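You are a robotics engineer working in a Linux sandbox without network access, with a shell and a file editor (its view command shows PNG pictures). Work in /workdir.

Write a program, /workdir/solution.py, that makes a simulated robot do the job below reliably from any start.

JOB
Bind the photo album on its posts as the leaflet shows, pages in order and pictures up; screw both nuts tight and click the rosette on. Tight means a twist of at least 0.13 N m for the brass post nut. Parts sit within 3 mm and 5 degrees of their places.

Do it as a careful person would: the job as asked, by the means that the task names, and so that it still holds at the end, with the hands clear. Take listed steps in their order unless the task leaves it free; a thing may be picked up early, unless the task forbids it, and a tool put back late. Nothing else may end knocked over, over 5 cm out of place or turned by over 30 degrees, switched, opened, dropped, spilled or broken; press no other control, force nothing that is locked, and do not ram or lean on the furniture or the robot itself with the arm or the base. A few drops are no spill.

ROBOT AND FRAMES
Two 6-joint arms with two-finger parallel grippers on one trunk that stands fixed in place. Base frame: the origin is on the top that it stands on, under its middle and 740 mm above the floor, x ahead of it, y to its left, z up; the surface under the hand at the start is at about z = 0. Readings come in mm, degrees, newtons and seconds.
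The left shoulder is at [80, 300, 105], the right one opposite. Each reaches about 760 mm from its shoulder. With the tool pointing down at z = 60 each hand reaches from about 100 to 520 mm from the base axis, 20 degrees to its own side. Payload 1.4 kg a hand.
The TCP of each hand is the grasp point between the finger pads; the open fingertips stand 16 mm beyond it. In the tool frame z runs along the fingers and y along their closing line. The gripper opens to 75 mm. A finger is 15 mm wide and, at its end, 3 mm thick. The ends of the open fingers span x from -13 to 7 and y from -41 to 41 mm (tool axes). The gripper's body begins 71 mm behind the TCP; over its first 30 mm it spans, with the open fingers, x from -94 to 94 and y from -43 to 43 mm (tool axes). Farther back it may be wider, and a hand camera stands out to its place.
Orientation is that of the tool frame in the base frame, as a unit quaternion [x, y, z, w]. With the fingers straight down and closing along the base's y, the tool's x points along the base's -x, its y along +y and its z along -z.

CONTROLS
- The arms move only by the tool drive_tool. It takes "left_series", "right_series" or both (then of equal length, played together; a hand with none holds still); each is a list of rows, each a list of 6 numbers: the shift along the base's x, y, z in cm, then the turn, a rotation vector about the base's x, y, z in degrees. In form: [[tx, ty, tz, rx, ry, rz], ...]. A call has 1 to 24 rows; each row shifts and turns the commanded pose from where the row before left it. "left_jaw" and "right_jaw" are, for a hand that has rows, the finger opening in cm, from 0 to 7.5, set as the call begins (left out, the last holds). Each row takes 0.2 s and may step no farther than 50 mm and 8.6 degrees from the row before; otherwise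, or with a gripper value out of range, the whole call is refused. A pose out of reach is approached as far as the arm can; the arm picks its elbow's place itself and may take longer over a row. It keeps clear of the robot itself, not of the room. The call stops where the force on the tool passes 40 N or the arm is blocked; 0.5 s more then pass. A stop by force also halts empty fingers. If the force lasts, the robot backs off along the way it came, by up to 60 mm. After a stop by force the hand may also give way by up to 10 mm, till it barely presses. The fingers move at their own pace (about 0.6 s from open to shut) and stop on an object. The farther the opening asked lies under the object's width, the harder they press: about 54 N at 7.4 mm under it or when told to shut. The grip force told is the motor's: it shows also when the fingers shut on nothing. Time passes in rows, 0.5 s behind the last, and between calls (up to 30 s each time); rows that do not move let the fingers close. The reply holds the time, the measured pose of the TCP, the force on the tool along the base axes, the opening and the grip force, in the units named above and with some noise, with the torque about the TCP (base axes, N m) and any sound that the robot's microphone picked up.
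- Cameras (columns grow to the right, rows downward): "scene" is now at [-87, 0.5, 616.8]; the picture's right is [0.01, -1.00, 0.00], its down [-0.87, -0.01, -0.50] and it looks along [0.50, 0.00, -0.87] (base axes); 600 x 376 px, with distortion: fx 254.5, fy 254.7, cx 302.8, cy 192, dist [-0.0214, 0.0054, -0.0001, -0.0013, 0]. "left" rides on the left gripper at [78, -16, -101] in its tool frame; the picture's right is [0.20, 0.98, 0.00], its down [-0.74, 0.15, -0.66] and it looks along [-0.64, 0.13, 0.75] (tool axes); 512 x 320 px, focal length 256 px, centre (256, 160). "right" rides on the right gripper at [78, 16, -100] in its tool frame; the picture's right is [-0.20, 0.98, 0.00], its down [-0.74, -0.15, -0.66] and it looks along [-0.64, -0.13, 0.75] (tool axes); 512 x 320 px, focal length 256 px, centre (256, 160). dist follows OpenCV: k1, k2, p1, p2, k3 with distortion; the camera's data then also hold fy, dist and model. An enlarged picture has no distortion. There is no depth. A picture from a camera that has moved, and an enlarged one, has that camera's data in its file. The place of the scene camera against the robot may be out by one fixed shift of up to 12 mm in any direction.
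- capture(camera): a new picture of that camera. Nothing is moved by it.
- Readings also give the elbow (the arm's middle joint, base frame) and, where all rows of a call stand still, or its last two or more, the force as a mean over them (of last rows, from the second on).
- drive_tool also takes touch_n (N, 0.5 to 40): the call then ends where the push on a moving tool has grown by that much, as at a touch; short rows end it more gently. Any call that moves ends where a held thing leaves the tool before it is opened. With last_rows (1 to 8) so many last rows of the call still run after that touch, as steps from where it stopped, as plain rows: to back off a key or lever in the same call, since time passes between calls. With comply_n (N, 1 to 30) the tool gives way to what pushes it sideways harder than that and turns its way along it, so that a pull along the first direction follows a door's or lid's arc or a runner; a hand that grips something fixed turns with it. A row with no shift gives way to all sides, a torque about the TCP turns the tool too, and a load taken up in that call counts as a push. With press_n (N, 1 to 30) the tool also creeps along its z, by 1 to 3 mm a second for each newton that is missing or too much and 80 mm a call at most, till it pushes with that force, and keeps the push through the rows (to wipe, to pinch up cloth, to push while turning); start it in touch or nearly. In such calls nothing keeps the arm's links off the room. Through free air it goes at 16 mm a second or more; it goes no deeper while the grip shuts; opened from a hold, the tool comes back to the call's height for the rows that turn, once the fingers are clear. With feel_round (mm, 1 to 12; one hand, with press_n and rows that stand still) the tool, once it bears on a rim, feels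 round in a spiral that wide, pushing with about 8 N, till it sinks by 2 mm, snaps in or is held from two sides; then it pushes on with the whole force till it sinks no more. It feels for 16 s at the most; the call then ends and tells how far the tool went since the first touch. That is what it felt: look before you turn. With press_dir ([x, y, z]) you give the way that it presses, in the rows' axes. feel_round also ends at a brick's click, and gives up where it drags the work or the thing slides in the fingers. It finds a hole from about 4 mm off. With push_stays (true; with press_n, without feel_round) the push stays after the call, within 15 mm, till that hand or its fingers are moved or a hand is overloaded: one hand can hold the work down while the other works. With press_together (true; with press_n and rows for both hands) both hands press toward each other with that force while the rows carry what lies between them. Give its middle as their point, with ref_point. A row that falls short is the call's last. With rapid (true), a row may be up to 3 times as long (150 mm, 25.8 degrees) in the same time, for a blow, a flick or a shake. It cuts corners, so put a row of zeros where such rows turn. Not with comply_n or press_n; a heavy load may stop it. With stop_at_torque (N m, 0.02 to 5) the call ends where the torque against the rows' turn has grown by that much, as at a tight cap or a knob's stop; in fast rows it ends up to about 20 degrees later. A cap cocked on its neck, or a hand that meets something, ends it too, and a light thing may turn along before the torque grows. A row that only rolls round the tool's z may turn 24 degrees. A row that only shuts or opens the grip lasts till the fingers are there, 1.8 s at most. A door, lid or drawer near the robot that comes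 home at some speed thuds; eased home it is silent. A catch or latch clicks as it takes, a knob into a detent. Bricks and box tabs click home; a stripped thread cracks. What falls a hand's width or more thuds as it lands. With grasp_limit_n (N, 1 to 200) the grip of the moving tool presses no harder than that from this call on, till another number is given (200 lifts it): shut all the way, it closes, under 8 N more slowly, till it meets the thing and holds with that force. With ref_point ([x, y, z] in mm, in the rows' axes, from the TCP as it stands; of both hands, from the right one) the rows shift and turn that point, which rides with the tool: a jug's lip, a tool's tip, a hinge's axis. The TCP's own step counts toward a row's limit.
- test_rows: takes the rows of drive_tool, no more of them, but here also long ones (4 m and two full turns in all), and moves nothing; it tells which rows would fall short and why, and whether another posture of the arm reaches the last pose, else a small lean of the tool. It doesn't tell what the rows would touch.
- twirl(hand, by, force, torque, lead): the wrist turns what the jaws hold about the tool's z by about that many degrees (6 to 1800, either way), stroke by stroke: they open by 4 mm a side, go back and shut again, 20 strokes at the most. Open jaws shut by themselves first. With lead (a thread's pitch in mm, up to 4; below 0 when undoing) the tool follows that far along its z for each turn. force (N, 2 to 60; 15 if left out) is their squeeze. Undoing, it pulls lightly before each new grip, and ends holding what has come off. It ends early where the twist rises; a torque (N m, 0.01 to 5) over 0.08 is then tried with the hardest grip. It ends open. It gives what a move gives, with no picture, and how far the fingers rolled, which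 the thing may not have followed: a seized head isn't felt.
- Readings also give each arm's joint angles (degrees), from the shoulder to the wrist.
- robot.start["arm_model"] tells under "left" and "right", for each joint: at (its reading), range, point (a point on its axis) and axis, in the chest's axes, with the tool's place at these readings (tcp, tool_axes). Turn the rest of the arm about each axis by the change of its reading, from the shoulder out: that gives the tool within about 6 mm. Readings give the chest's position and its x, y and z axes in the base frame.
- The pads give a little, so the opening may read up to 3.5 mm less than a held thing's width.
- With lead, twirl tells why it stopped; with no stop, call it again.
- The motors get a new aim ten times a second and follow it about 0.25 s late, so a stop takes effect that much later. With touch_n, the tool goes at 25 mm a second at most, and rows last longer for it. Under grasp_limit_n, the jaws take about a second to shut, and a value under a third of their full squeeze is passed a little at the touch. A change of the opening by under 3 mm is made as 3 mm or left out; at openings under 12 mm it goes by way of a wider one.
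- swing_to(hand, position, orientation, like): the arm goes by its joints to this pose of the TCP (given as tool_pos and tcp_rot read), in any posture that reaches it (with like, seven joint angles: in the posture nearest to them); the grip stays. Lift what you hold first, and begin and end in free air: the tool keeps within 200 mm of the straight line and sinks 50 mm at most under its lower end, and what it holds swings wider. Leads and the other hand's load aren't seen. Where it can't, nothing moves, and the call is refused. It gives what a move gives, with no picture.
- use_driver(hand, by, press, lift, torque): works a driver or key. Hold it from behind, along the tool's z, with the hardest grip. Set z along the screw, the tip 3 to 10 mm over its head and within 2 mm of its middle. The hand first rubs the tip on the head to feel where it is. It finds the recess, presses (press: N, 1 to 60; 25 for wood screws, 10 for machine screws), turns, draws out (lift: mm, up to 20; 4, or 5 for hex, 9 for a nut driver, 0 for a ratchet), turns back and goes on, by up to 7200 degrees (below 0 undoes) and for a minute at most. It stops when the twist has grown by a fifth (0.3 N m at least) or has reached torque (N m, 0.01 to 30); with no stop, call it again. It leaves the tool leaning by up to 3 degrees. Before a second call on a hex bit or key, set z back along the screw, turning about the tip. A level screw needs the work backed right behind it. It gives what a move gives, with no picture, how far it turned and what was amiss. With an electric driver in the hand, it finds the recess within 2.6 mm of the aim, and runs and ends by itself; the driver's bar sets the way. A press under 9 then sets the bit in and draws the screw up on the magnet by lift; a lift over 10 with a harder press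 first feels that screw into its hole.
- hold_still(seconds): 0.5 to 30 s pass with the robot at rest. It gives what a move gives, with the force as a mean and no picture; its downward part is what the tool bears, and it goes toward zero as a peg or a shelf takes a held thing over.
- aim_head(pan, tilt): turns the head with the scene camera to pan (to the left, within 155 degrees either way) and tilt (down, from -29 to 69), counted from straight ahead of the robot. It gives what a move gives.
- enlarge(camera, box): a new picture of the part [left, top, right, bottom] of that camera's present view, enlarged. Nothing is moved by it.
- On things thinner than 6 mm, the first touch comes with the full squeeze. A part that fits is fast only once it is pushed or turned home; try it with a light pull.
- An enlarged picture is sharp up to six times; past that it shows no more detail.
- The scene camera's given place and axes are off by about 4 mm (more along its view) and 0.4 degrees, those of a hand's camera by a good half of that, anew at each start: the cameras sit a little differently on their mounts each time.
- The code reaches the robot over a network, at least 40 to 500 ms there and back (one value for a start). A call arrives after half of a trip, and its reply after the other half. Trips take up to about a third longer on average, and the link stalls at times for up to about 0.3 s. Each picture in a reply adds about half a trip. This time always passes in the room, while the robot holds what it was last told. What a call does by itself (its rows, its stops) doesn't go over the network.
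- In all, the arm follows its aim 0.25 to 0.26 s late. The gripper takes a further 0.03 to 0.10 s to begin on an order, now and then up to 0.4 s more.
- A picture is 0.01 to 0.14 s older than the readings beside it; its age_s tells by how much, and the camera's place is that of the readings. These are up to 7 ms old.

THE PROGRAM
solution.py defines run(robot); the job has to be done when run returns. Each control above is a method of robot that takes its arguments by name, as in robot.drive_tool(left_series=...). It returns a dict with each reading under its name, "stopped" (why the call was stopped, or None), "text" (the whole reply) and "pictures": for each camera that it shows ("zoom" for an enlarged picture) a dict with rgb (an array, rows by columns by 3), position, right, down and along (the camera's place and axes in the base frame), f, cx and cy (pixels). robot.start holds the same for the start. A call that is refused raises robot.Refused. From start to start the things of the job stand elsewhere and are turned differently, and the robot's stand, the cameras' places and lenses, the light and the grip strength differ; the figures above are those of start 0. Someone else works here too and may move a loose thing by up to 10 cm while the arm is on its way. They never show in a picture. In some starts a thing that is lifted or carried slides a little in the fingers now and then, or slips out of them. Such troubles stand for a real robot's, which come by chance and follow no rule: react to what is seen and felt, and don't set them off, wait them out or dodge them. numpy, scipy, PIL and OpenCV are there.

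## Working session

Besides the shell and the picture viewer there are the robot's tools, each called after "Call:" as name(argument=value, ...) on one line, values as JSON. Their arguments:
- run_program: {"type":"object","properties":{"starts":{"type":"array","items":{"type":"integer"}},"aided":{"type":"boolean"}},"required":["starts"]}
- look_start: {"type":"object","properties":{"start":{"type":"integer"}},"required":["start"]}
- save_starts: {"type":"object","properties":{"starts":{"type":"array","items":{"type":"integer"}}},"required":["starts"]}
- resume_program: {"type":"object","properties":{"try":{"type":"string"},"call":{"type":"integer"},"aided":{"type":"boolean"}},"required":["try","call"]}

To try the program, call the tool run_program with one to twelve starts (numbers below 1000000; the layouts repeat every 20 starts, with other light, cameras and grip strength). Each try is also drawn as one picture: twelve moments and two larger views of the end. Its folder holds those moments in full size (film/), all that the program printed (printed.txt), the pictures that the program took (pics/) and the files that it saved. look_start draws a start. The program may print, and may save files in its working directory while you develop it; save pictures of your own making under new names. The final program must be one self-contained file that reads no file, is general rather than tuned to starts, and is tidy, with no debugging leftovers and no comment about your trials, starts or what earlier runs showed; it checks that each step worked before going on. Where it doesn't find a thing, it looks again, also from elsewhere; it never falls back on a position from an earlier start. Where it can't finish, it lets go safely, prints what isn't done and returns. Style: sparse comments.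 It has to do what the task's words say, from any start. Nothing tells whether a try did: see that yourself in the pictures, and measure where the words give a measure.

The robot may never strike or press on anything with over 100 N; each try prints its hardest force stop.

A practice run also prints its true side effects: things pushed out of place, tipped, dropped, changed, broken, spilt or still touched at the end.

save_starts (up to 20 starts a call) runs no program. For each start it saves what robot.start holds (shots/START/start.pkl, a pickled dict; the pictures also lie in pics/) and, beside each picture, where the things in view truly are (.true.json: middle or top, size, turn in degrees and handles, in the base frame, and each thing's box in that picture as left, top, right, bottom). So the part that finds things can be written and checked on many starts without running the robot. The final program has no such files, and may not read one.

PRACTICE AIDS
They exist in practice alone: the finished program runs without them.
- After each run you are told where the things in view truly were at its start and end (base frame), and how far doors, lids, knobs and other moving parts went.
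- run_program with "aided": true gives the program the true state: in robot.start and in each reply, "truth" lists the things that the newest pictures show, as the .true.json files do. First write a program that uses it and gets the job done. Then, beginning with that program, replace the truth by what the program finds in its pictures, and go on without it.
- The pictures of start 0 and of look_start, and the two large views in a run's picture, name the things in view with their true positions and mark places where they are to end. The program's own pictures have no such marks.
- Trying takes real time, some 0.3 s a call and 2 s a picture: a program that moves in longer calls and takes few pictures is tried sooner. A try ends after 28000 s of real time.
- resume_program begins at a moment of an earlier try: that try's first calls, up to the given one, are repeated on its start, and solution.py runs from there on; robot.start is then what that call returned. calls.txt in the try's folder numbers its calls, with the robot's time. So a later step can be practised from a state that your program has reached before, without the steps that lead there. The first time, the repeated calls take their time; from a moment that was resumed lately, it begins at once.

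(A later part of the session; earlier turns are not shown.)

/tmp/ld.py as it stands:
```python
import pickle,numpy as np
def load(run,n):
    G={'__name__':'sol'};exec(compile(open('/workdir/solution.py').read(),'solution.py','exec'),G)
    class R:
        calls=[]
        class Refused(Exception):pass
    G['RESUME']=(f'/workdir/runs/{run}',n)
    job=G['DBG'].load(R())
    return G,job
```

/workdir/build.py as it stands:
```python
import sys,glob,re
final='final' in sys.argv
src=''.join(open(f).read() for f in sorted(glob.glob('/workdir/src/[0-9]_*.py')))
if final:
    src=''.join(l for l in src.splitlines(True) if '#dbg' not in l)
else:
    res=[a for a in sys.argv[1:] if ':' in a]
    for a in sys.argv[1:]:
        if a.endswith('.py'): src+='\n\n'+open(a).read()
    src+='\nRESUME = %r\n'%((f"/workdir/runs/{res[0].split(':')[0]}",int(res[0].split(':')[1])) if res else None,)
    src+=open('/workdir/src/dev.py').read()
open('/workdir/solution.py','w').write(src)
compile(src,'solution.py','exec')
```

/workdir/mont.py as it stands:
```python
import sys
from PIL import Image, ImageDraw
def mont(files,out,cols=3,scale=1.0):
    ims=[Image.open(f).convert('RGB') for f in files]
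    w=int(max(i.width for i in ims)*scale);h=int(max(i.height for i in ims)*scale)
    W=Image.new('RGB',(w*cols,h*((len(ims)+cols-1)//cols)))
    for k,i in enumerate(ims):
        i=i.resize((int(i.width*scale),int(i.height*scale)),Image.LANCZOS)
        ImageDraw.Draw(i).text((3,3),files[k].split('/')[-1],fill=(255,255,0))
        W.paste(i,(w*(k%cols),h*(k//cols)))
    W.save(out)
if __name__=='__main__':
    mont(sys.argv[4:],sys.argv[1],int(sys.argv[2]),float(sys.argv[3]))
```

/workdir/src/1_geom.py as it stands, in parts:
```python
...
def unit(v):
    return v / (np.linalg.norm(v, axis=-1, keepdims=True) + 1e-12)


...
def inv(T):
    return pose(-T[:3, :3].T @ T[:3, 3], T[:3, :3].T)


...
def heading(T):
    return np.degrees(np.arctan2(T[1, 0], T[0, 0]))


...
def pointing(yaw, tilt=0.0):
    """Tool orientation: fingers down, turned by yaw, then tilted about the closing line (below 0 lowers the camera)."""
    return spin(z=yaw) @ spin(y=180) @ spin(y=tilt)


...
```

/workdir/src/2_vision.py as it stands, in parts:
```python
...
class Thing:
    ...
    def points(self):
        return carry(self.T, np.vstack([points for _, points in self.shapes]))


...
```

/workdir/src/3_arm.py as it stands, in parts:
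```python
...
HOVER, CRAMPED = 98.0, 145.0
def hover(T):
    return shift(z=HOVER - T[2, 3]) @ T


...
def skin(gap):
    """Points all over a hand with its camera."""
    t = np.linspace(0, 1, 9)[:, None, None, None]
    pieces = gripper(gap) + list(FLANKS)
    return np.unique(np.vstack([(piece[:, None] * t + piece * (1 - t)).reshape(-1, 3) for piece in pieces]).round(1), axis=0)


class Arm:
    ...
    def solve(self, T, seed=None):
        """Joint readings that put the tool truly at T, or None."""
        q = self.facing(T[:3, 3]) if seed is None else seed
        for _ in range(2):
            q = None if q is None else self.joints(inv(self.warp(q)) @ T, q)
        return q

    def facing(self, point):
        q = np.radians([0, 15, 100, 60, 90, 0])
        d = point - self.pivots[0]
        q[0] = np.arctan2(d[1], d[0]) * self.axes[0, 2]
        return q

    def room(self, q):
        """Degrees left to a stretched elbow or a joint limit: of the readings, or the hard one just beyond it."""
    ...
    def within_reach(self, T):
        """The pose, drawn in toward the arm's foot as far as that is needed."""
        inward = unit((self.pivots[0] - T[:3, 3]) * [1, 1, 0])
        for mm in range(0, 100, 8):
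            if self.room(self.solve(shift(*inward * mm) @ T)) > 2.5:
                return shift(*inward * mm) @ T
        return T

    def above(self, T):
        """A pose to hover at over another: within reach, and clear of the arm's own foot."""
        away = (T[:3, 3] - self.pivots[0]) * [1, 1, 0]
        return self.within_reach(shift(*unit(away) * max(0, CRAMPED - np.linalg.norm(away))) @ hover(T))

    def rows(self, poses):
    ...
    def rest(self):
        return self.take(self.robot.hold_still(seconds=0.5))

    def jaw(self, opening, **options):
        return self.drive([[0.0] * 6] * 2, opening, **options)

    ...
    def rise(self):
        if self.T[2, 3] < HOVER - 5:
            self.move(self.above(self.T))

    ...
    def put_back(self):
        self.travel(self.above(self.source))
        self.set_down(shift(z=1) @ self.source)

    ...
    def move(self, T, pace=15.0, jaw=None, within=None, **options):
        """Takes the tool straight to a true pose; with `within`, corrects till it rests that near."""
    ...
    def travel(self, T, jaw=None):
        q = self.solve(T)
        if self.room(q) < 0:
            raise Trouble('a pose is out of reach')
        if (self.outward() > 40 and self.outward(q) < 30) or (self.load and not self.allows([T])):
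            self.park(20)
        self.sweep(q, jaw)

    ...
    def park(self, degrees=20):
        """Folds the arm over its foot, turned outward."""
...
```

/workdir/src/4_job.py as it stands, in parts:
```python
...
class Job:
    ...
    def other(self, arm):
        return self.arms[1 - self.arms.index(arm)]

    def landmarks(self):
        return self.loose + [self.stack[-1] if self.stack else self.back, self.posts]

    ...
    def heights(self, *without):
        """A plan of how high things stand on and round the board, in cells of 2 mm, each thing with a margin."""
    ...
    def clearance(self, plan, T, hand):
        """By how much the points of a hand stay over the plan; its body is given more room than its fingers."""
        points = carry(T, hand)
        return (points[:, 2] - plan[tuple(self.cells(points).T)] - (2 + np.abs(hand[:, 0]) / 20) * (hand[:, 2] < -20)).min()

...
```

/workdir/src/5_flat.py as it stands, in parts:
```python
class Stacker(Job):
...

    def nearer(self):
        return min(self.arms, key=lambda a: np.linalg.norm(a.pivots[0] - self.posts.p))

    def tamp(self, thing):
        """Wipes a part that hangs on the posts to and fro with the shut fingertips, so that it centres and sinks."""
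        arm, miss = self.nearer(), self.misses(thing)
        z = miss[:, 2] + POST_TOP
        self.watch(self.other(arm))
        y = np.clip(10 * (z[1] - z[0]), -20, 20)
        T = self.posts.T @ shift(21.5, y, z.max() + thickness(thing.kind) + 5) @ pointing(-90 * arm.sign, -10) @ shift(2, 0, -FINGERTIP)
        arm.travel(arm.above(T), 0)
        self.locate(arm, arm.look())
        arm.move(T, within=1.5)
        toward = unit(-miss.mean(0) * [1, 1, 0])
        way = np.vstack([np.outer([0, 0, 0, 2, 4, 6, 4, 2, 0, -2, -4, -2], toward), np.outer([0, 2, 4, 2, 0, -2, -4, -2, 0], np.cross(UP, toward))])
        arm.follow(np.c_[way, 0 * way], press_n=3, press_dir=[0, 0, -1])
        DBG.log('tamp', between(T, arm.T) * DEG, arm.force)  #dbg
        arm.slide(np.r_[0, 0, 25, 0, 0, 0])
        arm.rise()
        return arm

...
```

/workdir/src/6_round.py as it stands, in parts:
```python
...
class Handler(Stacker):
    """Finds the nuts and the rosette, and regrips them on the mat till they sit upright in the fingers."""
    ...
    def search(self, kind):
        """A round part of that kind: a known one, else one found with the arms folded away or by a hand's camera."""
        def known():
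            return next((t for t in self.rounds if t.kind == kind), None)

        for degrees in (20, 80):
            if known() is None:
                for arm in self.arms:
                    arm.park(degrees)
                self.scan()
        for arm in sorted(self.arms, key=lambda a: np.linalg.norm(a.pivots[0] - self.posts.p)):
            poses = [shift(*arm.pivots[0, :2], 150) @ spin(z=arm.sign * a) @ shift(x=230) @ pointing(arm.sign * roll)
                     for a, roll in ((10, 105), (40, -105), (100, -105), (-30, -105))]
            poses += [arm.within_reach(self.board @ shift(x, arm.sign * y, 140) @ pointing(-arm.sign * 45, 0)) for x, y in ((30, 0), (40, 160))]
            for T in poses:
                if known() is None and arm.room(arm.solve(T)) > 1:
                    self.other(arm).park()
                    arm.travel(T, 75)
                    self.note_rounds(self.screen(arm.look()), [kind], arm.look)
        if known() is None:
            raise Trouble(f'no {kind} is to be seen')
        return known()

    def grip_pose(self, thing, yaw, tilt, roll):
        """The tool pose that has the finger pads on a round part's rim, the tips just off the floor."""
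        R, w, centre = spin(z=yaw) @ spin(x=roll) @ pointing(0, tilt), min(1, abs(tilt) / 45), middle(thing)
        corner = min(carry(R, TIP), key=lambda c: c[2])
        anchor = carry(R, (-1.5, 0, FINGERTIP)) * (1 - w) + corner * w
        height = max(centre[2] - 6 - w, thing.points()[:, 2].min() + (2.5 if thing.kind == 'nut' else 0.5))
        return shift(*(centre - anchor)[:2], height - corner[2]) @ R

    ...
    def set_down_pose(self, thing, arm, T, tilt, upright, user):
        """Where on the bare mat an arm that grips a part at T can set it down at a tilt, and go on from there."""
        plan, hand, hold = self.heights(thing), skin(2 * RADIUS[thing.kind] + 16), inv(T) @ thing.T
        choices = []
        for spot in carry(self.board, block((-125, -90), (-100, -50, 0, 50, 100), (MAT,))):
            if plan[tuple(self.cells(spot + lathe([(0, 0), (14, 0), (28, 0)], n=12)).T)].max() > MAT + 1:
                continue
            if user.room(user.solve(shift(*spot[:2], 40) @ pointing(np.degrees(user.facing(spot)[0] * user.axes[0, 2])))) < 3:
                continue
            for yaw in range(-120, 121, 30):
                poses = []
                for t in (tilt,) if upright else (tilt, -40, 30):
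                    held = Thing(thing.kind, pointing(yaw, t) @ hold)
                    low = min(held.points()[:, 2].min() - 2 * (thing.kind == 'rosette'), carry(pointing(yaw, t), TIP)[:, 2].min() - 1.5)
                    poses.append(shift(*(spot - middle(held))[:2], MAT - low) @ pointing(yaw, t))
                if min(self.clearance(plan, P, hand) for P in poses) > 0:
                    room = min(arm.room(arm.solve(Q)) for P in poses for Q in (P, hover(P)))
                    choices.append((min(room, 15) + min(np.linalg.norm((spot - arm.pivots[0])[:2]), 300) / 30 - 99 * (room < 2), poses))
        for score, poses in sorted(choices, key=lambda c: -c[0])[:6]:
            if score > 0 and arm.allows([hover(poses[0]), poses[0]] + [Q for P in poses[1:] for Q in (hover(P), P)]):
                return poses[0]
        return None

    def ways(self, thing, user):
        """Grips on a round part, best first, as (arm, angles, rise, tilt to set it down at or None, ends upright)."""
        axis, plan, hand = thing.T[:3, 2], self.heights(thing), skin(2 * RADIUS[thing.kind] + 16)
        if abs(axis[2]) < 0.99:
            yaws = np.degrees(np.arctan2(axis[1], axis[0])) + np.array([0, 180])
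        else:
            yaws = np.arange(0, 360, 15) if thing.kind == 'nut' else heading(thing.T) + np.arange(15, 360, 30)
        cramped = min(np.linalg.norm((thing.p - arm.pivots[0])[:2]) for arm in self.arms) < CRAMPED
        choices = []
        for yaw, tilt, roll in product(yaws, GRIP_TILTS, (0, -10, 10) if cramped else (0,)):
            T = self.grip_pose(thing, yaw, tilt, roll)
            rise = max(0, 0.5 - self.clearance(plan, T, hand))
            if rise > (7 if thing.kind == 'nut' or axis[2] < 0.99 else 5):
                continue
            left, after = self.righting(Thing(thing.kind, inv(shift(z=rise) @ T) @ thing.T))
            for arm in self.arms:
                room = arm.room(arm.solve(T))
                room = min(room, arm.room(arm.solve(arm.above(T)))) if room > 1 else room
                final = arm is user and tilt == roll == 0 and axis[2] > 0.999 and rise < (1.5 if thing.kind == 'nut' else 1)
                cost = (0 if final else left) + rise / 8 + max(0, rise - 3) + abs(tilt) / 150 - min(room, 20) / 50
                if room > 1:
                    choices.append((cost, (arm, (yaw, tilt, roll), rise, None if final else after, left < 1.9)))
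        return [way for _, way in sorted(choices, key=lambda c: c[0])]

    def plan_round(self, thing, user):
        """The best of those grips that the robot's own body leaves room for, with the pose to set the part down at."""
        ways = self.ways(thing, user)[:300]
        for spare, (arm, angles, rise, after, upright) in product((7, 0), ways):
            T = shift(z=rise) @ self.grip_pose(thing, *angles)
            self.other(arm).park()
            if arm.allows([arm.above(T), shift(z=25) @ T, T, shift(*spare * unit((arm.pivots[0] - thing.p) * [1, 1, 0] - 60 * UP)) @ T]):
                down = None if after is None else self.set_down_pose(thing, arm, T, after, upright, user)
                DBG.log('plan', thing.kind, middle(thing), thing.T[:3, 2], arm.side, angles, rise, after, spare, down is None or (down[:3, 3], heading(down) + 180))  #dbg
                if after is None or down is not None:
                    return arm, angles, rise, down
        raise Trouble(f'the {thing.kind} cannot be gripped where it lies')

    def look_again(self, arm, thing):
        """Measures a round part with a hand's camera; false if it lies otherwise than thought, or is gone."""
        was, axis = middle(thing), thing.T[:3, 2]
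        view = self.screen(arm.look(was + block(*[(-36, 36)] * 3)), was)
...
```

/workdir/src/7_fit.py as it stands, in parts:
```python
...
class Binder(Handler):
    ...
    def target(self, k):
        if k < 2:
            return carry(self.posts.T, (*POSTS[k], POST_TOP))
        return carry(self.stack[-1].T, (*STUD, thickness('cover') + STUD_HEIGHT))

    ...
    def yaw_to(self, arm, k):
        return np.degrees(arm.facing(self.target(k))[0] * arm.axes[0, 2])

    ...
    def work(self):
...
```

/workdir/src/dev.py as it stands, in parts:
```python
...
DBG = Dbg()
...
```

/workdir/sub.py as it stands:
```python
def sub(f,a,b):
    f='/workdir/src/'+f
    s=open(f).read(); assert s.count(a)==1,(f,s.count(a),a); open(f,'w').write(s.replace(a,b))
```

```bash
cd /workdir; ls runs | tail -50 | tr '\n' ' '; grep -n "SAVED\|^.*plan \|Trouble" runs/045_start78/log.txt | cut -c1-200 | head -40; cat src/dev.py | sed -n 1,132p | head -80
```

```text
030_start0 031_start0 032_start0 033_start20 033_start23 033_start24 033_start26 033_start28 033_start30 033_start31 033_start33 033_start34 033_start37 033_start38 033_start39 034_start26 035_start26 036_start26 037_start26 038_start34 039_start34 040_start20 041_start40 041_start41 041_start42 041_start45 041_start46 041_start47 041_start49 041_start50 041_start52 041_start54 041_start57 041_start58 042_start60 042_start61 042_start63 042_start68 042_start70 042_start71 042_start72 042_start73 042_start75 042_start76 042_start78 042_start79 043_start78 044_start78 045_start78 046_start78 1:[1094 0s 0r] SAVED 1094
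7:[1239 1472s 56r] plan rosette [120.33 377.08   6.  ] [ 0. -0.  1.] left (-12.57, 12, -10) 2.79 10.0 7 (array([256.91,  86.  ,  34.29]), 240.0)
21:Trouble with the rosette: the rosette part slipped out of the fingers.
32:    raise Trouble(f'the {lost.kind} part slipped out of the fingers')
33:<run_path>.Trouble: the rosette part slipped out of the fingers
35:[1253 1538s 70r] SAVED 1253
46:[1279 1557s 95r] plan rosette [158.41 403.35   6.  ] [-0.  0. -1.] left (74.43, 0, 0) 0.5 0.0 7 (array([222.95, 187.24,  28.5 ]), 240.0)
68:[1306 1607s 136r] plan rosette [224.38 183.63  15.  ] [ 0.  0. -1.] left (83.43, 38.0, 0) 0.39 -38.0 7 (array([227.49, 195.09,  33.01]), 240.0)
90:[1330 1649s 174r] plan rosette [218.45 164.35  15.  ] [ 0.  0. -1.] left (89.42, 38.0, 0) 0.39 -38.0 7 (array([227.49, 195.09,  33.01]), 240.0)
109:[1346 1678s 216r] plan rosette [217.02 164.22  15.  ] [ 0.  0. -1.] left (215.42, 38.0, 0) 0.39 -38.0 7 (array([227.49, 195.09,  33.01]), 240.0)
131:[1373 1724s 267r] plan rosette [208.91 175.16  15.  ] [ 0.  0. -1.] left (278.43, -38.0, 0) 0.7 38.0 7 (array([218.14, 178.9 ,  35.18]), 240.0)
148:[1396 1764s 298r] plan rosette [231.82 203.14  15.  ] [ 0.  0. -1.] left (86.43, 38.0, 0) 0.39 -38.0 7 (array([227.49, 195.09,  33.01]), 240.0)
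170:[1420 1806s 340r] plan rosette [217.19 168.08  15.  ] [ 0.  0. -1.] left (89.43, 38.0, 0) 0.39 -38.0 7 (array([227.49, 195.09,  33.01]), 240.0)
188:[1434 1833s 382r] plan rosette [217.32 167.95  15.  ] [ 0.  0. -1.] left (89.43, 38.0, 0) 0.39 -38.0 7 (array([227.49, 195.09,  33.01]), 240.0)
208:Trouble with the rosette: the left arm does not get where it should.
222:    raise Trouble(f'the {self.side} arm does not get where it should')
223:<run_path>.Trouble: the left arm does not get where it should
228:[1457 1882s 438r] SAVED 1457
234:[1461 1882s 445r] plan rosette [214.54 166.61  15.  ] [ 0.  0. -1.] left (209.43, 38.0, 0) 0.39 -38.0 7 (array([227.49, 195.09,  33.01]), 240.0)
256:[1488 1927s 497r] plan rosette [214.31 168.99  15.  ] [ 0.  0. -1.] left (191.42, 38.0, 0) 0.39 -38.0 7 (array([227.49, 195.09,  33.01]), 240.0)
282:[1515 1974s 551r] plan rosette [212.19 170.87  15.  ] [ 0.  0. -1.] left (83.43, 38.0, 0) 0.39 -38.0 7 (array([227.49, 195.09,  33.01]), 240.0)
302:Trouble with the rosette: the left arm does not get where it should.
316:    raise Trouble(f'the {self.side} arm does not get where it should')
317:<run_path>.Trouble: the left arm does not get where it should
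319:[1531 2008s 587r] SAVED 1531
320:[1531 2008s 587r] SAVED 1531
327:Trouble with the rosette: the left arm does not get where it should.
340:    raise Trouble(f'the {self.side} arm does not get where it should')
341:<run_path>.Trouble: the left arm does not get where it should
344:[1544 2030s 607r] SAVED 1544
350:[1548 2030s 613r] plan rosette [207.98 170.28  15.  ] [ 0.  0. -1.] left (83.43, 38.0, 0) 0.39 -38.0 7 (array([227.49, 195.09,  33.01]), 240.0)
368:[1562 2057s 650r] plan rosette [208.11 170.13  15.  ] [ 0.  0. -1.] left (83.43, 38.0, 0) 0.39 -38.0 7 (array([227.49, 195.09,  33.01]), 240.0)
386:[1577 2085s 695r] plan rosette [208.24 169.99  15.  ] [ 0.  0. -1.] left (83.43, 38.0, 0) 0.39 -38.0 7 (array([227.49, 195.09,  33.01]), 240.0)
404:[1592 2113s 736r] plan rosette [208.36 169.91  15.  ] [ 0.  0. -1.] left (83.43, 38.0, 0) 0.39 -38.0 7 (array([227.49, 195.09,  33.01]), 240.0)
422:[1606 2140s 774r] plan rosette [208.51 169.71  15.  ] [ 0.  0. -1.] left (83.43, 38.0, 0) 0.39 -38.0 7 (array([227.49, 195.09,  33.01]), 240.0)
441:[1621 2169s 822r] plan rosette [206.07 169.91  15.  ] [ 0.  0. -1.] left (83.43, 38.0, 0) 0.39 -38.0 7 (array([227.49, 195.09,  33.01]), 240.0)
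459:[1636 2198s 866r] plan rosette [206.16 169.82  15.  ] [ 0.  0. -1.] left (83.43, 38.0, 0) 0.39 -38.0 7 (array([227.49, 195.09,  33.01]), 240.0)
477:[1650 2225s 906r] plan rosette [206.28 169.61  15.  ] [ 0.  0. -1.] left (83.43, 38.0, 0) 0.39 -38.0 7 (array([227.49, 195.09,  33.01]), 240.0)
496:[1665 2254s 959r] plan rosette [203.09 169.75  15.  ] [ 0.  0. -1.] left (86.43, 38.0, 0) 0.39 -38.0 7 (array([227.49, 195.09,  33.01]), 240.0)
516:Trouble with the rosette: the left arm does not get where it should.


import os, pickle, time, traceback
np.set_printoptions(suppress=True, precision=2, linewidth=200)


DEG = np.array([1, 1, 1, 57.3, 57.3, 57.3])


class _P(pickle.Pickler):
    def persistent_id(self, o):
        if isinstance(o, Recorder): return 'robot'
        if isinstance(o, type) and globals().get(o.__name__) is o: return o.__name__


def patch(job):
    for a in job.arms:
        if not hasattr(a, 'origin'):
            a.origin = (a.warp(a.zero) @ a.home - a.home)[:3, 3]
    return job


class Dbg:
    draw = None
    n = 0
    t = 0.0
    t0 = time.time()

    def log(self, *a):
        def r(x):
            if isinstance(x, (list, tuple)): return type(x)(r(y) for y in x)
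            return round(float(x), 2) if isinstance(x, (float, np.floating)) else x
        print(f'[{self.n} {self.t:.0f}s {time.time() - self.t0:.0f}r]', *[r(x) for x in a])

    def save(self, job):
        if self.draw is None:
            with open(f'state{self.n}.pkl', 'wb') as f: _P(f).dump(job)
        self.log('SAVED', self.n)

    def load(self, robot):
        if RESUME and os.path.exists(f'{RESUME[0]}/state{RESUME[1]}.pkl'):
            u = pickle.Unpickler(open(f'{RESUME[0]}/state{RESUME[1]}.pkl', 'rb'))
            u.persistent_load = lambda k: robot if k == 'robot' else globals()[k]
            self.n = RESUME[1]
            robot.calls += [None] * self.n
            return patch(u.load())

    def truth(self, robot, word):
        r = robot.calls[-1][2] if robot.calls[-1] else {}
        return [(t['centre'], t['yaw'], t['tilt']) for t in r.get('truth', []) if word in t['name']]

    def reply(self, arm, r):
        extra = {k: v for k, v in r.items() if k not in ('text', 'pictures', 'time_s', 'stopped', 'truth') and not k.startswith(('left_', 'right_', 'chest', 'head')) and 'allow' not in k and 'stops so far' not in k}
        if (r['stopped'] and 'torque grew' not in r['stopped']) or (extra and not r['stopped']):
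            self.log('   reply', arm.side, r['stopped'], extra)

    def fit(self, fit, views, things):
        if self.draw is None:
            return
        for v in views:
            sc = 2
            im = np.clip(v.rgb[..., ::-1] * (0.75 + 0.45 * v.clear[..., None]), 0, 255).astype('u1')
            im = cv2.resize(im, None, fx=sc, fy=sc, interpolation=cv2.INTER_CUBIC)
            for t in things:
                for role, pts in t.shapes:
                    o = v.outline(carry(t.T, pts), 3)
                    if o is not None:
                        for u in v.project(o[0])[0]:
                            if abs(u).max() < 3000: cv2.circle(im, tuple(((u + .5) * sc - .5).round().astype(int)), 0, (0, 255, 255), -1)
            for e in fit.edges:
                if e.view is v and len(e.uv):
                    r = e.misfit()[0]
                    for u, x in zip(e.uv, r):
                        if abs(x) > 1: cv2.circle(im, tuple(((u + .5) * sc - .5).round().astype(int)), 1, (0, 0, 255), -1)
            cv2.imwrite(f'{self.draw}/{getattr(v, "n", 0):04d}.png', im)


DBG = Dbg()
_init = View.__init__
def _i(self, *a):
```

```bash
cd /workdir; python3 build.py 045_start78:1253; cd /tmp; cat > /tmp/t1.py <<'EOF'
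from ld import *
import time
G,job=load('045_start78',1457)
np.set_printoptions(suppress=True,precision=2)
Thing,shift,spin=G['Thing'],G['shift'],G['spin']
p=G['carry'](job.board,(-110,0,0))
for kind,R,z in (('rosette',spin(x=180),21),('rosette',spin(x=90),23),('nut',spin(x=180),23),('nut',spin(x=90),19.3),('nut',spin(x=48),13),('nut',spin(),9)):
    t=Thing(kind,shift(p[0],p[1],z)@R)
    t.T=shift(z=9-t.points()[:,2].min()+(2 if kind=='rosette' and False else 0))@t.T
    t0=time.time(); w=job.ways(t,job.arms[0])
    print(kind,round(G['lean'](t.T)),len(w),round(time.time()-t0,1),[(a.side[0],np.round(g),round(r,1),af,u) for a,g,r,af,u in w[:2]])
EOF
python3 /tmp/t1.py
```

```text
rosette 180 85 2.3 [('l', array([195.,  30.,   0.]), np.float64(0.4), np.int64(-52), np.False_), ('l', array([75., 30.,  0.]), np.float64(0.4), np.int64(-52), np.False_)]
rosette 90 17 0.4 [('r', array([ 90., -48.,   0.]), 0, np.int64(34), np.True_), ('r', array([ 90., -40.,   0.]), 0, np.int64(34), np.True_)]
nut 180 166 4.4 [('r', array([ 45, -48,   0]), 0, np.int64(36), np.False_), ('r', array([ 60, -48,   0]), 0, np.int64(36), np.False_)]
nut 90 18 0.4 [('r', array([ 90., -48.,   0.]), 0, np.int64(34), np.True_), ('r', array([ 90., -40.,   0.]), 0, np.int64(34), np.True_)]
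nut 48 17 0.4 [('l', array([-90.,   0.,   0.]), 0, np.int64(-48), np.True_), ('r', array([ 90., -30.,   0.]), 0, np.int64(18), np.True_)]
nut 0 166 4.2 [('l', array([0, 0, 0]), 0, None, np.True_), ('l', array([300,   0,   0]), 0, None, np.True_)]
```

Call:
resume_program(try="045_start78", call=1253, aided=true)

```text
start 78: the program ran to its end; ended at 1617 s after 63 calls; force stops 0; side effects: none; picture: runs/047_start78/film.png
truly, at the start (base frame, mm): blue album page middle [341.0, 382.0, 23.0], turned -90.0 degrees; brown spacer strip middle [255.0, -8.0, 21.0], turned -90.0 degrees; yellow album page middle [515.0, -8.0, 23.0], turned -90.0 degrees; brown spacer strip middle [305.0, -8.0, 21.0], turned -90.0 degrees; pink album page middle [515.0, 382.0, 23.0], turned -90.0 degrees; brown spacer strip middle [355.0, -8.0, 21.0], turned -90.0 degrees; green album page middle [254.0, 382.0, 23.0], turned -90.0 degrees; brown spacer strip middle [455.0, 187.0, 21.0], turned -90.0 degrees; orange album page middle [428.0, -8.0, 23.0], turned -90.0 degrees; brown spacer strip middle [505.0, 187.0, 21.0], turned -90.0 degrees; teal front cover middle [428.0, 382.0, 24.0], turned -90.0 degrees; brass post nut middle [150.0, 266.0, 7.0], turned -58.0 degrees; brass post nut middle [156.0, -12.0, 7.0], turned 51.0 degrees; letter w block middle [418.0, -257.0, 21.0], turned -91.0 degrees; letter t block middle [344.0, -257.0, 21.0], turned -87.0 degrees; letter n block middle [492.0, -257.0, 21.0], turned -95.0 degrees
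truly, at the end (base frame, mm): blue album page middle [350.0, 188.0, 17.0], turned -90.0 degrees; yellow album page middle [351.0, 188.0, 24.0], turned -90.0 degrees; pink album page middle [351.0, 188.0, 31.0], turned -90.0 degrees; green album page middle [351.0, 188.0, 38.0], turned -90.0 degrees; orange album page middle [351.0, 188.0, 45.0], turned -90.0 degrees; brown spacer strip middle [371.0, 188.0, 47.0], turned -90.0 degrees; teal front cover middle [351.0, 189.0, 54.0], turned -90.0 degrees; brass post nut middle [370.0, 238.0, 61.0], turned -21.0 degrees; brass post nut middle [370.0, 138.0, 61.0], turned 68.0 degrees; red rosette stud middle [343.0, 189.0, 60.0], turned -77.0 degrees; iron chase middle [350.0, -417.0, 17.0], turned -90.0 degrees; letter o block middle [270.0, -257.0, 21.0], turned -96.0 degrees; green project board middle [380.0, -417.0, 9.0], turned -90.0 degrees; letter t block middle [344.0, -257.0, 21.0], turned -87.0 degrees; red ribbon spool middle [254.0, 539.0, 32.0], turned 0.0 degrees; yellow ribbon spool middle [171.0, 539.0, 32.0], turned 0.0 degrees
 189.32  71.64] 179.48 [-0.9 -3.2 18.7]
[1308 1601s 174r] depth [ 0.22 -0.06 -7.35] (51, 0.65) [([343.0, 189.0, 60.0], -77.0, 1)]
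The album is bound.
 real 122s
```

```bash
cd /workdir; grep -n "SAVED\| plan \|Trouble\|holds\|set down\|gripped" runs/047_start78/log.txt | cut -c1-220 | head -40
```

```text
1:[1253 0s 60r] SAVED 1253
7:[1260 0s 68r] plan rosette [350.29 457.99  14.96] [-0.62 -0.62  0.47] left (45.0, -30, 0) 1.89 32 7 (array([257.06, 142.69,  28.2 ]), 90.0)
19:[1269 1553s 81r] plan rosette [290.84 390.9   15.  ] [-0. -0.  1.] left (-63.57, 0, 0) 0 None 7 True
31:[1276 1568s 96r] gripped rosette 27.0 [-1.8 -3.9  7.3]
32:[1279 1571s 101r] holds 27.0 [-1.34  0.27 13.  ] [-0.22  0.89 -0.43 -0.68  0.2   0.44] (42, 1.0)
33:[1279 1571s 101r] SAVED 1279
```

```bash
cd /workdir; cat > /tmp/x.py <<'EOF'
_ways = Handler.ways
_count = [0]
def _flip(self, thing, user):
    axis = thing.T[:3, 2]
    if axis[2] < -0.99:
        _count[0] = 99
    _count[0] += 1
    if _count[0] > 4:
        return _ways(self, thing, user)
    yaws = np.degrees(np.arctan2(axis[1], axis[0])) + np.array([0, 180]) if abs(axis[2]) < 0.99 else heading(thing.T) + np.arange(15, 360, 30)
    out = []
    for yaw in yaws:
        for tilt, after in ((-46, 38), (30, -54)):
            T = self.grip_pose(thing, yaw, tilt, 0)
            z = (pointing(0, after) @ inv(T) @ thing.T)[2, 2]
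            if z < 0.3 and user.room(user.solve(T)) > 1 and self.clearance(self.heights(thing), shift(z=0.5) @ T, skin(44)) > -0.5:
                out.append((z, (user, (yaw, tilt, 0), 0.5, after, False)))
    return [w for _, w in sorted(out, key=lambda c: c[0])]
Handler.ways = _flip
def run(robot):
    job = DBG.load(robot)
    job.arms[0].put_back(); job.arms[0].park()
    job.work()
EOF
python3 build.py 047_start78:1279 /tmp/x.py
```

```text
(no output)
```

Call:
resume_program(try="047_start78", call=1279, aided=true)

```text
start 78: the program ran to its end; ended at 1573 s after 2 calls; force stops 0; side effects: none; picture: runs/048_start78/film.png
truly, at the start (base frame, mm): blue album page middle [341.0, 382.0, 23.0], turned -90.0 degrees; brown spacer strip middle [255.0, -8.0, 21.0], turned -90.0 degrees; yellow album page middle [515.0, -8.0, 23.0], turned -90.0 degrees; brown spacer strip middle [305.0, -8.0, 21.0], turned -90.0 degrees; pink album page middle [515.0, 382.0, 23.0], turned -90.0 degrees; brown spacer strip middle [355.0, -8.0, 21.0], turned -90.0 degrees; green album page middle [254.0, 382.0, 23.0], turned -90.0 degrees; brown spacer strip middle [455.0, 187.0, 21.0], turned -90.0 degrees; orange album page middle [428.0, -8.0, 23.0], turned -90.0 degrees; brown spacer strip middle [505.0, 187.0, 21.0], turned -90.0 degrees; teal front cover middle [428.0, 382.0, 24.0], turned -90.0 degrees; brass post nut middle [150.0, 266.0, 7.0], turned -58.0 degrees; brass post nut middle [156.0, -12.0, 7.0], turned 51.0 degrees; letter w block middle [418.0, -257.0, 21.0], turned -91.0 degrees; letter t block middle [344.0, -257.0, 21.0], turned -87.0 degrees; letter n block middle [492.0, -257.0, 21.0], turned -95.0 degrees
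truly, at the end (base frame, mm): blue album page middle [349.0, 188.0, 17.0], turned -91.0 degrees; yellow album page middle [350.0, 188.0, 24.0], turned -91.0 degrees; pink album page middle [350.0, 188.0, 31.0], turned -90.0 degrees; green album page middle [350.0, 188.0, 38.0], turned -90.0 degrees; orange album page middle [351.0, 188.0, 45.0], turned -90.0 degrees; teal front cover middle [351.0, 189.0, 54.0], turned -90.0 degrees; brass post nut middle [370.0, 238.0, 61.0], turned -22.0 degrees; brass post nut middle [370.0, 138.0, 61.0], turned 68.0 degrees; red rosette stud middle [281.0, 388.0, 15.0], turned -11.0 degrees; iron chase middle [350.0, -417.0, 17.0], turned -90.0 degrees; red ribbon spool middle [254.0, 539.0, 32.0], turned 0.0 degrees; letter o block middle [270.0, -257.0, 21.0], turned -96.0 degrees; green project board middle [380.0, -417.0, 9.0], turned -90.0 degrees; letter t block middle [344.0, -257.0, 21.0], turned -87.0 degrees; yellow ribbon spool middle [171.0, 539.0, 32.0], turned 0.0 degrees; pink ribbon spool middle [254.0, 595.0, 32.0], turned 0.0 degrees
e 775, in drive
    raise Trouble(f'the {lost.kind} part slipped out of the fingers')
<run_path>.Trouble: the rosette part slipped out of the fingers
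 real 1s
```

```bash
cd /workdir; grep -n "SAVED\| plan \|Trouble\|holds\|set down\|gripped" runs/048_start78/log.txt | cut -c1-220 | head -40
```

```text
19:    raise Trouble(f'the {lost.kind} part slipped out of the fingers')
20:<run_path>.Trouble: the rosette part slipped out of the fingers
```

```bash
cd /workdir; sed -i '/put_back(); job.arms/d' /tmp/x.py; sed -i 's/_count\[0\] > 4/_count[0] > 6/' /tmp/x.py; python3 build.py 045_start78:1253 /tmp/x.py
```

```text
(no output)
```

Call:
resume_program(try="045_start78", call=1253, aided=true)

```text
start 78: the program ran to its end; ended at 1564 s after 22 calls; force stops 0; side effects: none; picture: runs/049_start78/film.png
truly, at the start (base frame, mm): blue album page middle [341.0, 382.0, 23.0], turned -90.0 degrees; brown spacer strip middle [255.0, -8.0, 21.0], turned -90.0 degrees; yellow album page middle [515.0, -8.0, 23.0], turned -90.0 degrees; brown spacer strip middle [305.0, -8.0, 21.0], turned -90.0 degrees; pink album page middle [515.0, 382.0, 23.0], turned -90.0 degrees; brown spacer strip middle [355.0, -8.0, 21.0], turned -90.0 degrees; green album page middle [254.0, 382.0, 23.0], turned -90.0 degrees; brown spacer strip middle [455.0, 187.0, 21.0], turned -90.0 degrees; orange album page middle [428.0, -8.0, 23.0], turned -90.0 degrees; brown spacer strip middle [505.0, 187.0, 21.0], turned -90.0 degrees; teal front cover middle [428.0, 382.0, 24.0], turned -90.0 degrees; brass post nut middle [150.0, 266.0, 7.0], turned -58.0 degrees; brass post nut middle [156.0, -12.0, 7.0], turned 51.0 degrees; letter w block middle [418.0, -257.0, 21.0], turned -91.0 degrees; letter t block middle [344.0, -257.0, 21.0], turned -87.0 degrees; letter n block middle [492.0, -257.0, 21.0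], turned -95.0 degrees
truly, at the end (base frame, mm): blue album page middle [349.0, 188.0, 17.0], turned -91.0 degrees; yellow album page middle [350.0, 188.0, 24.0], turned -91.0 degrees; pink album page middle [350.0, 188.0, 31.0], turned -90.0 degrees; green album page middle [350.0, 188.0, 38.0], turned -90.0 degrees; orange album page middle [351.0, 188.0, 45.0], turned -90.0 degrees; teal front cover middle [351.0, 189.0, 54.0], turned -90.0 degrees; brass post nut middle [370.0, 238.0, 61.0], turned -22.0 degrees; brass post nut middle [370.0, 138.0, 61.0], turned 68.0 degrees; red rosette stud middle [291.0, 392.0, 15.0], turned -34.0 degrees; iron chase middle [350.0, -417.0, 17.0], turned -90.0 degrees; letter o block middle [270.0, -257.0, 21.0], turned -96.0 degrees; green project board middle [380.0, -417.0, 9.0], turned -90.0 degrees; letter t block middle [344.0, -257.0, 21.0], turned -87.0 degrees; red ribbon spool middle [254.0, 539.0, 32.0], turned 0.0 degrees; yellow ribbon spool middle [171.0, 539.0, 32.0], turned 0.0 degrees; letter w block middle [418.0, -257.0, 21.0], turned -91.0 degrees
 Trouble(f'the {thing.kind} cannot be gripped where it lies')
<run_path>.Trouble: the rosette cannot be gripped where it lies

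Not done: the rosette.
 real 19s
```

```bash
cd /workdir; grep -n "SAVED\| plan \|^Trouble\|holds\|set down\|gripped" runs/049_start78/log.txt | cut -c1-200 | head -40
```

```text
1:[1253 0s 1r] SAVED 1253
7:Trouble with the rosette: the rosette cannot be gripped where it lies.
18:    raise Trouble(f'the {thing.kind} cannot be gripped where it lies')
19:<run_path>.Trouble: the rosette cannot be gripped where it lies
22:[1261 1545s 11r] SAVED 1261
23:Trouble with the rosette: the rosette cannot be gripped where it lies.
34:    raise Trouble(f'the {thing.kind} cannot be gripped where it lies')
35:<run_path>.Trouble: the rosette cannot be gripped where it lies
37:[1264 1550s 13r] SAVED 1264
38:Trouble with the rosette: the rosette cannot be gripped where it lies.
49:    raise Trouble(f'the {thing.kind} cannot be gripped where it lies')
50:<run_path>.Trouble: the rosette cannot be gripped where it lies
52:[1267 1553s 15r] SAVED 1267
53:Trouble with the rosette: the rosette cannot be gripped where it lies.
64:    raise Trouble(f'the {thing.kind} cannot be gripped where it lies')
65:<run_path>.Trouble: the rosette cannot be gripped where it lies
67:[1269 1556s 16r] SAVED 1269
68:Trouble with the rosette: the rosette cannot be gripped where it lies.
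79:    raise Trouble(f'the {thing.kind} cannot be gripped where it lies')
80:<run_path>.Trouble: the rosette cannot be gripped where it lies
82:[1271 1559s 18r] SAVED 1271
83:Trouble with the rosette: the rosette cannot be gripped where it lies.
94:    raise Trouble(f'the {thing.kind} cannot be gripped where it lies')
95:<run_path>.Trouble: the rosette cannot be gripped where it lies
```

```bash
cd /workdir; sed -n 1,7p runs/049_start78/log.txt | cut -c1-200; ls runs/049_start78/pics | head; cat /tmp/pics.py; sed -n 135,473p src/2_vision.py | grep -n "^def \|^class " 
```

```text
[1253 0s 1r] SAVED 1253
[1258 0s 5r]    axis [ 0.62  0.62 -0.47] 350.35 308.77
[1258 0s 5r]    evidence -1.72
[1258 0s 6r]    axis [ 0.62  0.62 -0.47] 349.79 309.07
[1258 0s 6r]    evidence -1.58
[1258 0s 6r]    round rosette [354.03 461.99   9.82] [-0.62 -0.62  0.47] (23, 0.43) 347.64
Trouble with the rosette: the rosette cannot be gripped where it lies.
1322_zoom.json
1322_zoom.png
1323_zoom.json
1323_zoom.png
1324_zoom.json
1324_zoom.png
1325_zoom.json
1325_zoom.png
1326_zoom.json
1326_zoom.png
import pickle,sys,cv2,os
run=sys.argv[1]; c=pickle.load(open(f'/workdir/runs/{run}/rec.pkl','rb'))
out=[]
for n in map(int,sys.argv[2:]):
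    for k,p in (c[n][2].get('pictures') or {}).items():
        f=f'/tmp/p_{n}.png'; cv2.imwrite(f,cv2.imdecode(p['rgb'],1)[...,::-1]); out.append(f)
os.system(f'python3 /workdir/mont.py /tmp/m.png {min(3,len(out))} 1.0 '+' '.join(out))
27:class Edges:
95:class Fit:
140:def stencil(kind, yaw, mm):
154:def spot_flat(view, kind, xs, ys, z, most, mm=2.0):
178:def spot_round(view, kind, xs, ys, z=14.0):
194:def middle(thing):
198:def round_part(kind, centre, axis):
205:class Patch:
245:def axis_of(patches, kind, centre, leans):
268:def read_round(kind, views, centre, leans):
281:def swing_camera(view, things, degrees):
297:def picture_pose(picture):
302:def frame(T, f, centre, size, points, most=6.0):
312:class Head:
330:def colour_cast(view, xs, ys):
```

```bash
cd /workdir; sed -n '/^def middle/,$p' src/2_vision.py
```

```text
def middle(thing):
    return carry(thing.T, (0, 0, 9.5 if thing.kind == 'nut' else 6))


def round_part(kind, centre, axis):
    side = unit(np.cross(axis, (0.01, 1, 0.02)))
    thing = Thing(kind, pose(R=np.c_[side, np.cross(axis, side), axis]))
    thing.T = shift(*(centre - middle(thing))) @ thing.T
    return thing


class Patch:
    """The bit of a view round a nut or rosette, at 3 pixels a mm, to try silhouettes on."""

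    def __init__(self, view, kind, centre):
        self.view = view
        self.uv, depth = view.project(centre)
        self.scale = 3 * depth / view.f
        grid = self.uv + np.stack(np.mgrid[-90:91, -90:91][::-1], -1) / self.scale
        self.rgb = view.sample(cv2.GaussianBlur(view.rgb, (0, 0), 0.6), grid)
        self.clear = view.sample(view.clear, grid)
        self.like = ((likeness(view.colours(self.rgb), kind, view.backdrop(kind, centre)) - 0.5) * self.clear).astype(np.float32)

    def pixels(self, points):
        return (self.view.project(points)[0] - self.uv) * self.scale + 90

    def match(self, thing, play):
        """Area in square mm that speaks for a pose, when its silhouette may shift by some mm; and that shift."""
        mask, n = np.zeros((181, 181), np.float32), int(3 * play)
        for _, points in thing.shapes:
            cv2.fillConvexPoly(mask, cv2.convexHull((16 * self.pixels(carry(thing.T, points))).astype(np.int32)), 1, shift=4)
        score = cv2.matchTemplate(self.like, mask[n:181 - n, n:181 - n], cv2.TM_CCORR)
        return score.max() / 9, (np.array(cv2.minMaxLoc(score)[3]) - n) / 3

    def shows_top(self, thing):
        """Above 0 if the face seen is the top: a nut's is plain round a sharp hole, the rosette's has no hole."""
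        light = np.log(self.rgb.sum(2) + 18)
        picture = cv2.GaussianBlur(np.dstack([light, chroma(self.rgb)[..., 1]]), (0, 0), 1.3)
        edge = np.sqrt(sum((g ** 2).sum(2) for g in np.gradient(picture, axis=(0, 1))))
        offset = 3 * self.match(thing, 3)[1]

        def mean(image, radii):
            ring = carry(thing.T, lathe([(r, thickness(thing.kind)) for r in radii]))
            return self.view.sample(image.astype(np.float32), offset + self.pixels(ring)).mean()

        if thing.kind == 'rosette':
            return 5 * (mean(light, (0.5, 1, 1.5)) - mean(light, (5, 6))) + 1.5
        face = mean(edge, (5, 6, 7, 8))
        return np.log(mean(edge, (2.2, 2.6, 3)) / face * 0.015 / face)


def axis_of(patches, kind, centre, leans):
    """The axis of a round part that explains its silhouettes: upright or at one of the leans, either way round."""
    def score(axis):
        return sum(patch.match(round_part(kind, centre, axis), 8)[0] for patch in patches)

    def leaning(angle, azimuth):
        return (spin(z=azimuth) @ spin(y=angle))[:3, 2]

    angle, azimuth = max(((a, b) for a in leans for b in range(0, 360, 15)), key=lambda k: score(leaning(*k)))
    play = (-6, 0, 6) if len(leans) > 3 else (0,)
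    axis = max((leaning(angle + a, azimuth + b) for a in play for b in range(-9, 10, 3)), key=score)
    DBG.log('   axis', axis, score(axis), score(UP))  #dbg
    if max(score(UP), score(-UP)) > score(axis) - (0.02 if len(leans) > 3 else 0.04) * abs(score(axis)) / len(patches) ** 0.7:
        axis = UP
    evidence = (score(axis) - score(-axis)) / 4 / len(patches) * (kind == 'nut')
    for patch in patches:
        facing = unit(patch.view.camera.p - centre) @ axis
        if abs(facing) > 0.6:
            evidence += np.sign(facing) * np.clip(patch.shows_top(round_part(kind, centre, np.sign(facing) * axis)), -2, 2) / len(patches)
    DBG.log('   evidence', evidence)  #dbg
    return axis if evidence >= 0 else -axis


def read_round(kind, views, centre, leans):
    """The pose of a nut or rosette, its axis from all the views and its place from the last; None if it isn't one."""
    for _ in range(2):
        patches = [Patch(view, kind, centre) for view in views]
        thing = round_part(kind, centre, axis_of(patches, kind, centre, leans))
        thing.T = max((thing.T @ spin(z=a) for a in range(0, 30, 3)), key=lambda T: patches[-1].match(Thing(kind, T), 8)[0])
        fit = Fit(views[-1:], [thing], {thing: spread(5, 0.1)}, (5, 2.5, 1.2, 1))
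        centre = middle(thing)
    area = patches[-1].match(thing, 2)[0]
    DBG.log('   round', kind, centre, thing.T[:3, 2], fit.count(), area)  #dbg
    return thing if fit.holds(hits=10, share=0.3) and area > 0.55 * RADIUS[kind] ** 2 else None


def swing_camera(view, things, degrees):
    """Coarse search for the turn of a camera that lays the things' colours on their models."""
    colours = view.colours(cv2.GaussianBlur(view.rgb, (0, 0), 1))
    a = np.radians(np.arange(-degrees, degrees + 0.1, 0.7))
    turns = view.camera.T[:3, :3] @ Rotation.from_rotvec(block(a, a, a[::3])).as_matrix()
    score = np.zeros(len(turns))
    for thing in things:
        if thing.kind in LEAFLET + ['back']:
            like = (likeness(colours, thing.kind) * view.clear).astype(np.float32)
            like, w, ys = cv2.GaussianBlur(like, (0, 0), 1.5), half_width(thing.kind), np.linspace(-70, 70, 8)
            for xs, along, weight in (((3 - w, w - 4), ys, 1), ((-w - 7, w + 7), ys, -0.8), ((0,), (-71, 71), 2), ((0,), (-83, 83), -2)):
                q = np.einsum('nj,kji->kni', carry(thing.T, block(xs, along, (3,))) - view.camera.p, turns)
                score += weight * view.sample(like, q[..., :2] / np.maximum(q[..., 2:], 1) * view.f + view.centre).sum(1)
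    view.camera.T = pose(view.camera.p, turns[score.argmax()])


def picture_pose(picture):
    axes = np.array([picture['right'], picture['down'], picture['along']]).T
    return pose(picture['position'], Rotation.from_matrix(axes).as_matrix())


def frame(T, f, centre, size, points, most=6.0):
    """The box to enlarge so that it holds the points."""
    q = carry(inv(T), points)
    uv = q[:, :2] / np.maximum(q[:, 2:], 10) * f + centre
    low, high = np.clip(uv.min(0), 0, size), np.clip(uv.max(0), 0, size)
    half = size / 2 * np.clip(((high - low) / size).max(), 1 / most, 0.9)
    middle = np.clip((low + high) / 2, half, size - half)
    return [int(round(v)) for v in (*(middle - half), *(middle + half))]


class Head:
    """The scene camera. Once aimed it stays put, so one corrected pose serves for all its pictures."""

    def __init__(self, robot):
        self.robot, self.cast = robot, np.zeros(2)

    def aim(self, pan, tilt):
        self.robot.aim_head(pan=pan, tilt=tilt)
        self.robot.hold_still(seconds=0.5)
        picture = self.robot.capture(camera='scene')['pictures']['scene']
        self.camera = Thing('camera', picture_pose(picture))
        self.lens = picture['f'], np.array([picture['cx'], picture['cy']]), np.array(picture['rgb'].shape[1::-1])

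    def look(self, points):
        box = frame(self.camera.T, *self.lens, points)
        return View(self.robot.enlarge(camera='scene', box=box)['pictures']['zoom'], self.camera, self.cast)


def colour_cast(view, xs, ys):
    """Chroma of the grey mat, taken as the commonest nearly neutral colour in a region."""
    rgb, clear = view.plan(np.arange(*xs, 4.0), np.arange(*ys, 4.0), MAT)
    rgb = rgb[(clear > 0.99) & (rgb.mean(-1) > 60) & (rgb.max(-1) < 245)]
    colours, cast = chroma(rgb), np.zeros(2)
    for width in (0.15, 0.1, 0.06):
        near = np.linalg.norm(colours - cast, axis=1) < width
        if near.sum() > 50:
            cast = np.median(colours[near], axis=0)
    return cast
```

```bash
cd /workdir; python3 mont.py /tmp/m.png 3 0.7 $(ls runs/049_start78/pics/*.png | head -6)
```

```text
(no output)
```

View /tmp/m.png

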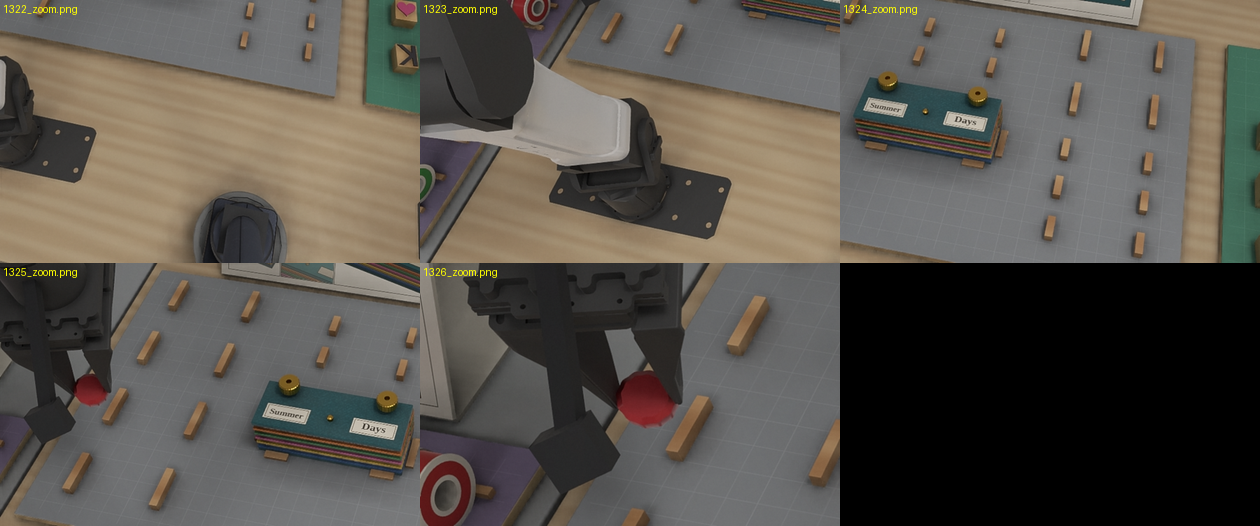

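```bash
cd /workdir; cat > /tmp/e2.py <<'EOF'
from sub import sub
sub('3_arm.py', '''    def facing(self, point):
        q = np.radians([0, 15, 100, 60, 90, 0])
        d = point - self.pivots[0]
        q[0] = np.arctan2(d[1], d[0]) * self.axes[0, 2]
        return q
''', '''    def bearing(self, point):
        x, y, _ = point - self.pivots[0]
        return np.degrees(np.arctan2(y, x))

    def span(self, point):
        return np.linalg.norm((point - self.pivots[0])[:2])
''')
sub('3_arm.py', "q = self.facing(T[:3, 3]) if seed is None else seed", "q = np.radians([self.bearing(T[:3, 3]) * self.axes[0, 2], 15, 100, 60, 90, 0]) if seed is None else seed")
sub('3_arm.py', '''        away = (T[:3, 3] - self.pivots[0]) * [1, 1, 0]
        return self.within_reach(shift(*unit(away) * max(0, CRAMPED - np.linalg.norm(away))) @ hover(T))
''', '''        away = unit((T[:3, 3] - self.pivots[0]) * [1, 1, 0])
        return self.within_reach(shift(*away * max(0, CRAMPED - self.span(T[:3, 3]))) @ hover(T))
''')
sub('6_round.py', "pointing(np.degrees(user.facing(spot)[0] * user.axes[0, 2]))", "pointing(user.bearing(spot))")
sub('6_round.py', "min(np.linalg.norm((spot - arm.pivots[0])[:2]), 300)", "min(arm.span(spot), 300)")
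sub('6_round.py', "cramped = min(np.linalg.norm((thing.p - arm.pivots[0])[:2]) for arm in self.arms) < CRAMPED", "cramped = self.nearer(thing).span(thing.p) < CRAMPED")
sub('6_round.py', "key=lambda a: np.linalg.norm(a.pivots[0] - self.posts.p)):", "key=lambda a: a.span(self.posts.p)):")
sub('6_round.py', '''                    return arm, angles, rise, down
        raise''', '''                    return arm, angles, rise, down
        arm = self.nearer(thing)
        self.other(arm).park()
        arm.travel(arm.above(shift(*thing.p) @ pointing(arm.bearing(thing.p) + 90)), 75)
        self.look_again(arm, thing)
        raise''')
sub('5_flat.py', '''    def nearer(self):
        return min(self.arms, key=lambda a: np.linalg.norm(a.pivots[0] - self.posts.p))

''', '')
sub('5_flat.py', "self.nearer()", "self.nearer(self.posts)")
sub('7_fit.py', "self.nearer()", "self.nearer(self.posts)")
sub('4_job.py', '''    def landmarks(self):''', '''    def nearer(self, thing):
        return min(self.arms, key=lambda arm: arm.span(thing.p))

    def landmarks(self):''')
sub('7_fit.py', "return np.degrees(arm.facing(self.target(k))[0] * arm.axes[0, 2])", "return arm.bearing(self.target(k))")
EOF
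PYTHONPATH=/workdir python3 /tmp/e2.py; grep -n "facing(" src/*.py; python3 - <<'EOF'
s=open('/tmp/x.py').read()
s=s.replace("    job.work()","    a=job.arms[0]; a.rest(); a.travel(shift(240,200,98)@pointing(0,12)); a.move(shift(240,200,34)@pointing(0,12)); a.jaw(60); a.rise(); a.park()\n    job.work()")
open('/tmp/x.py','w').write(s)
EOF
python3 build.py 045_start78:1253 /tmp/x.py
```

```text
(no output)
```

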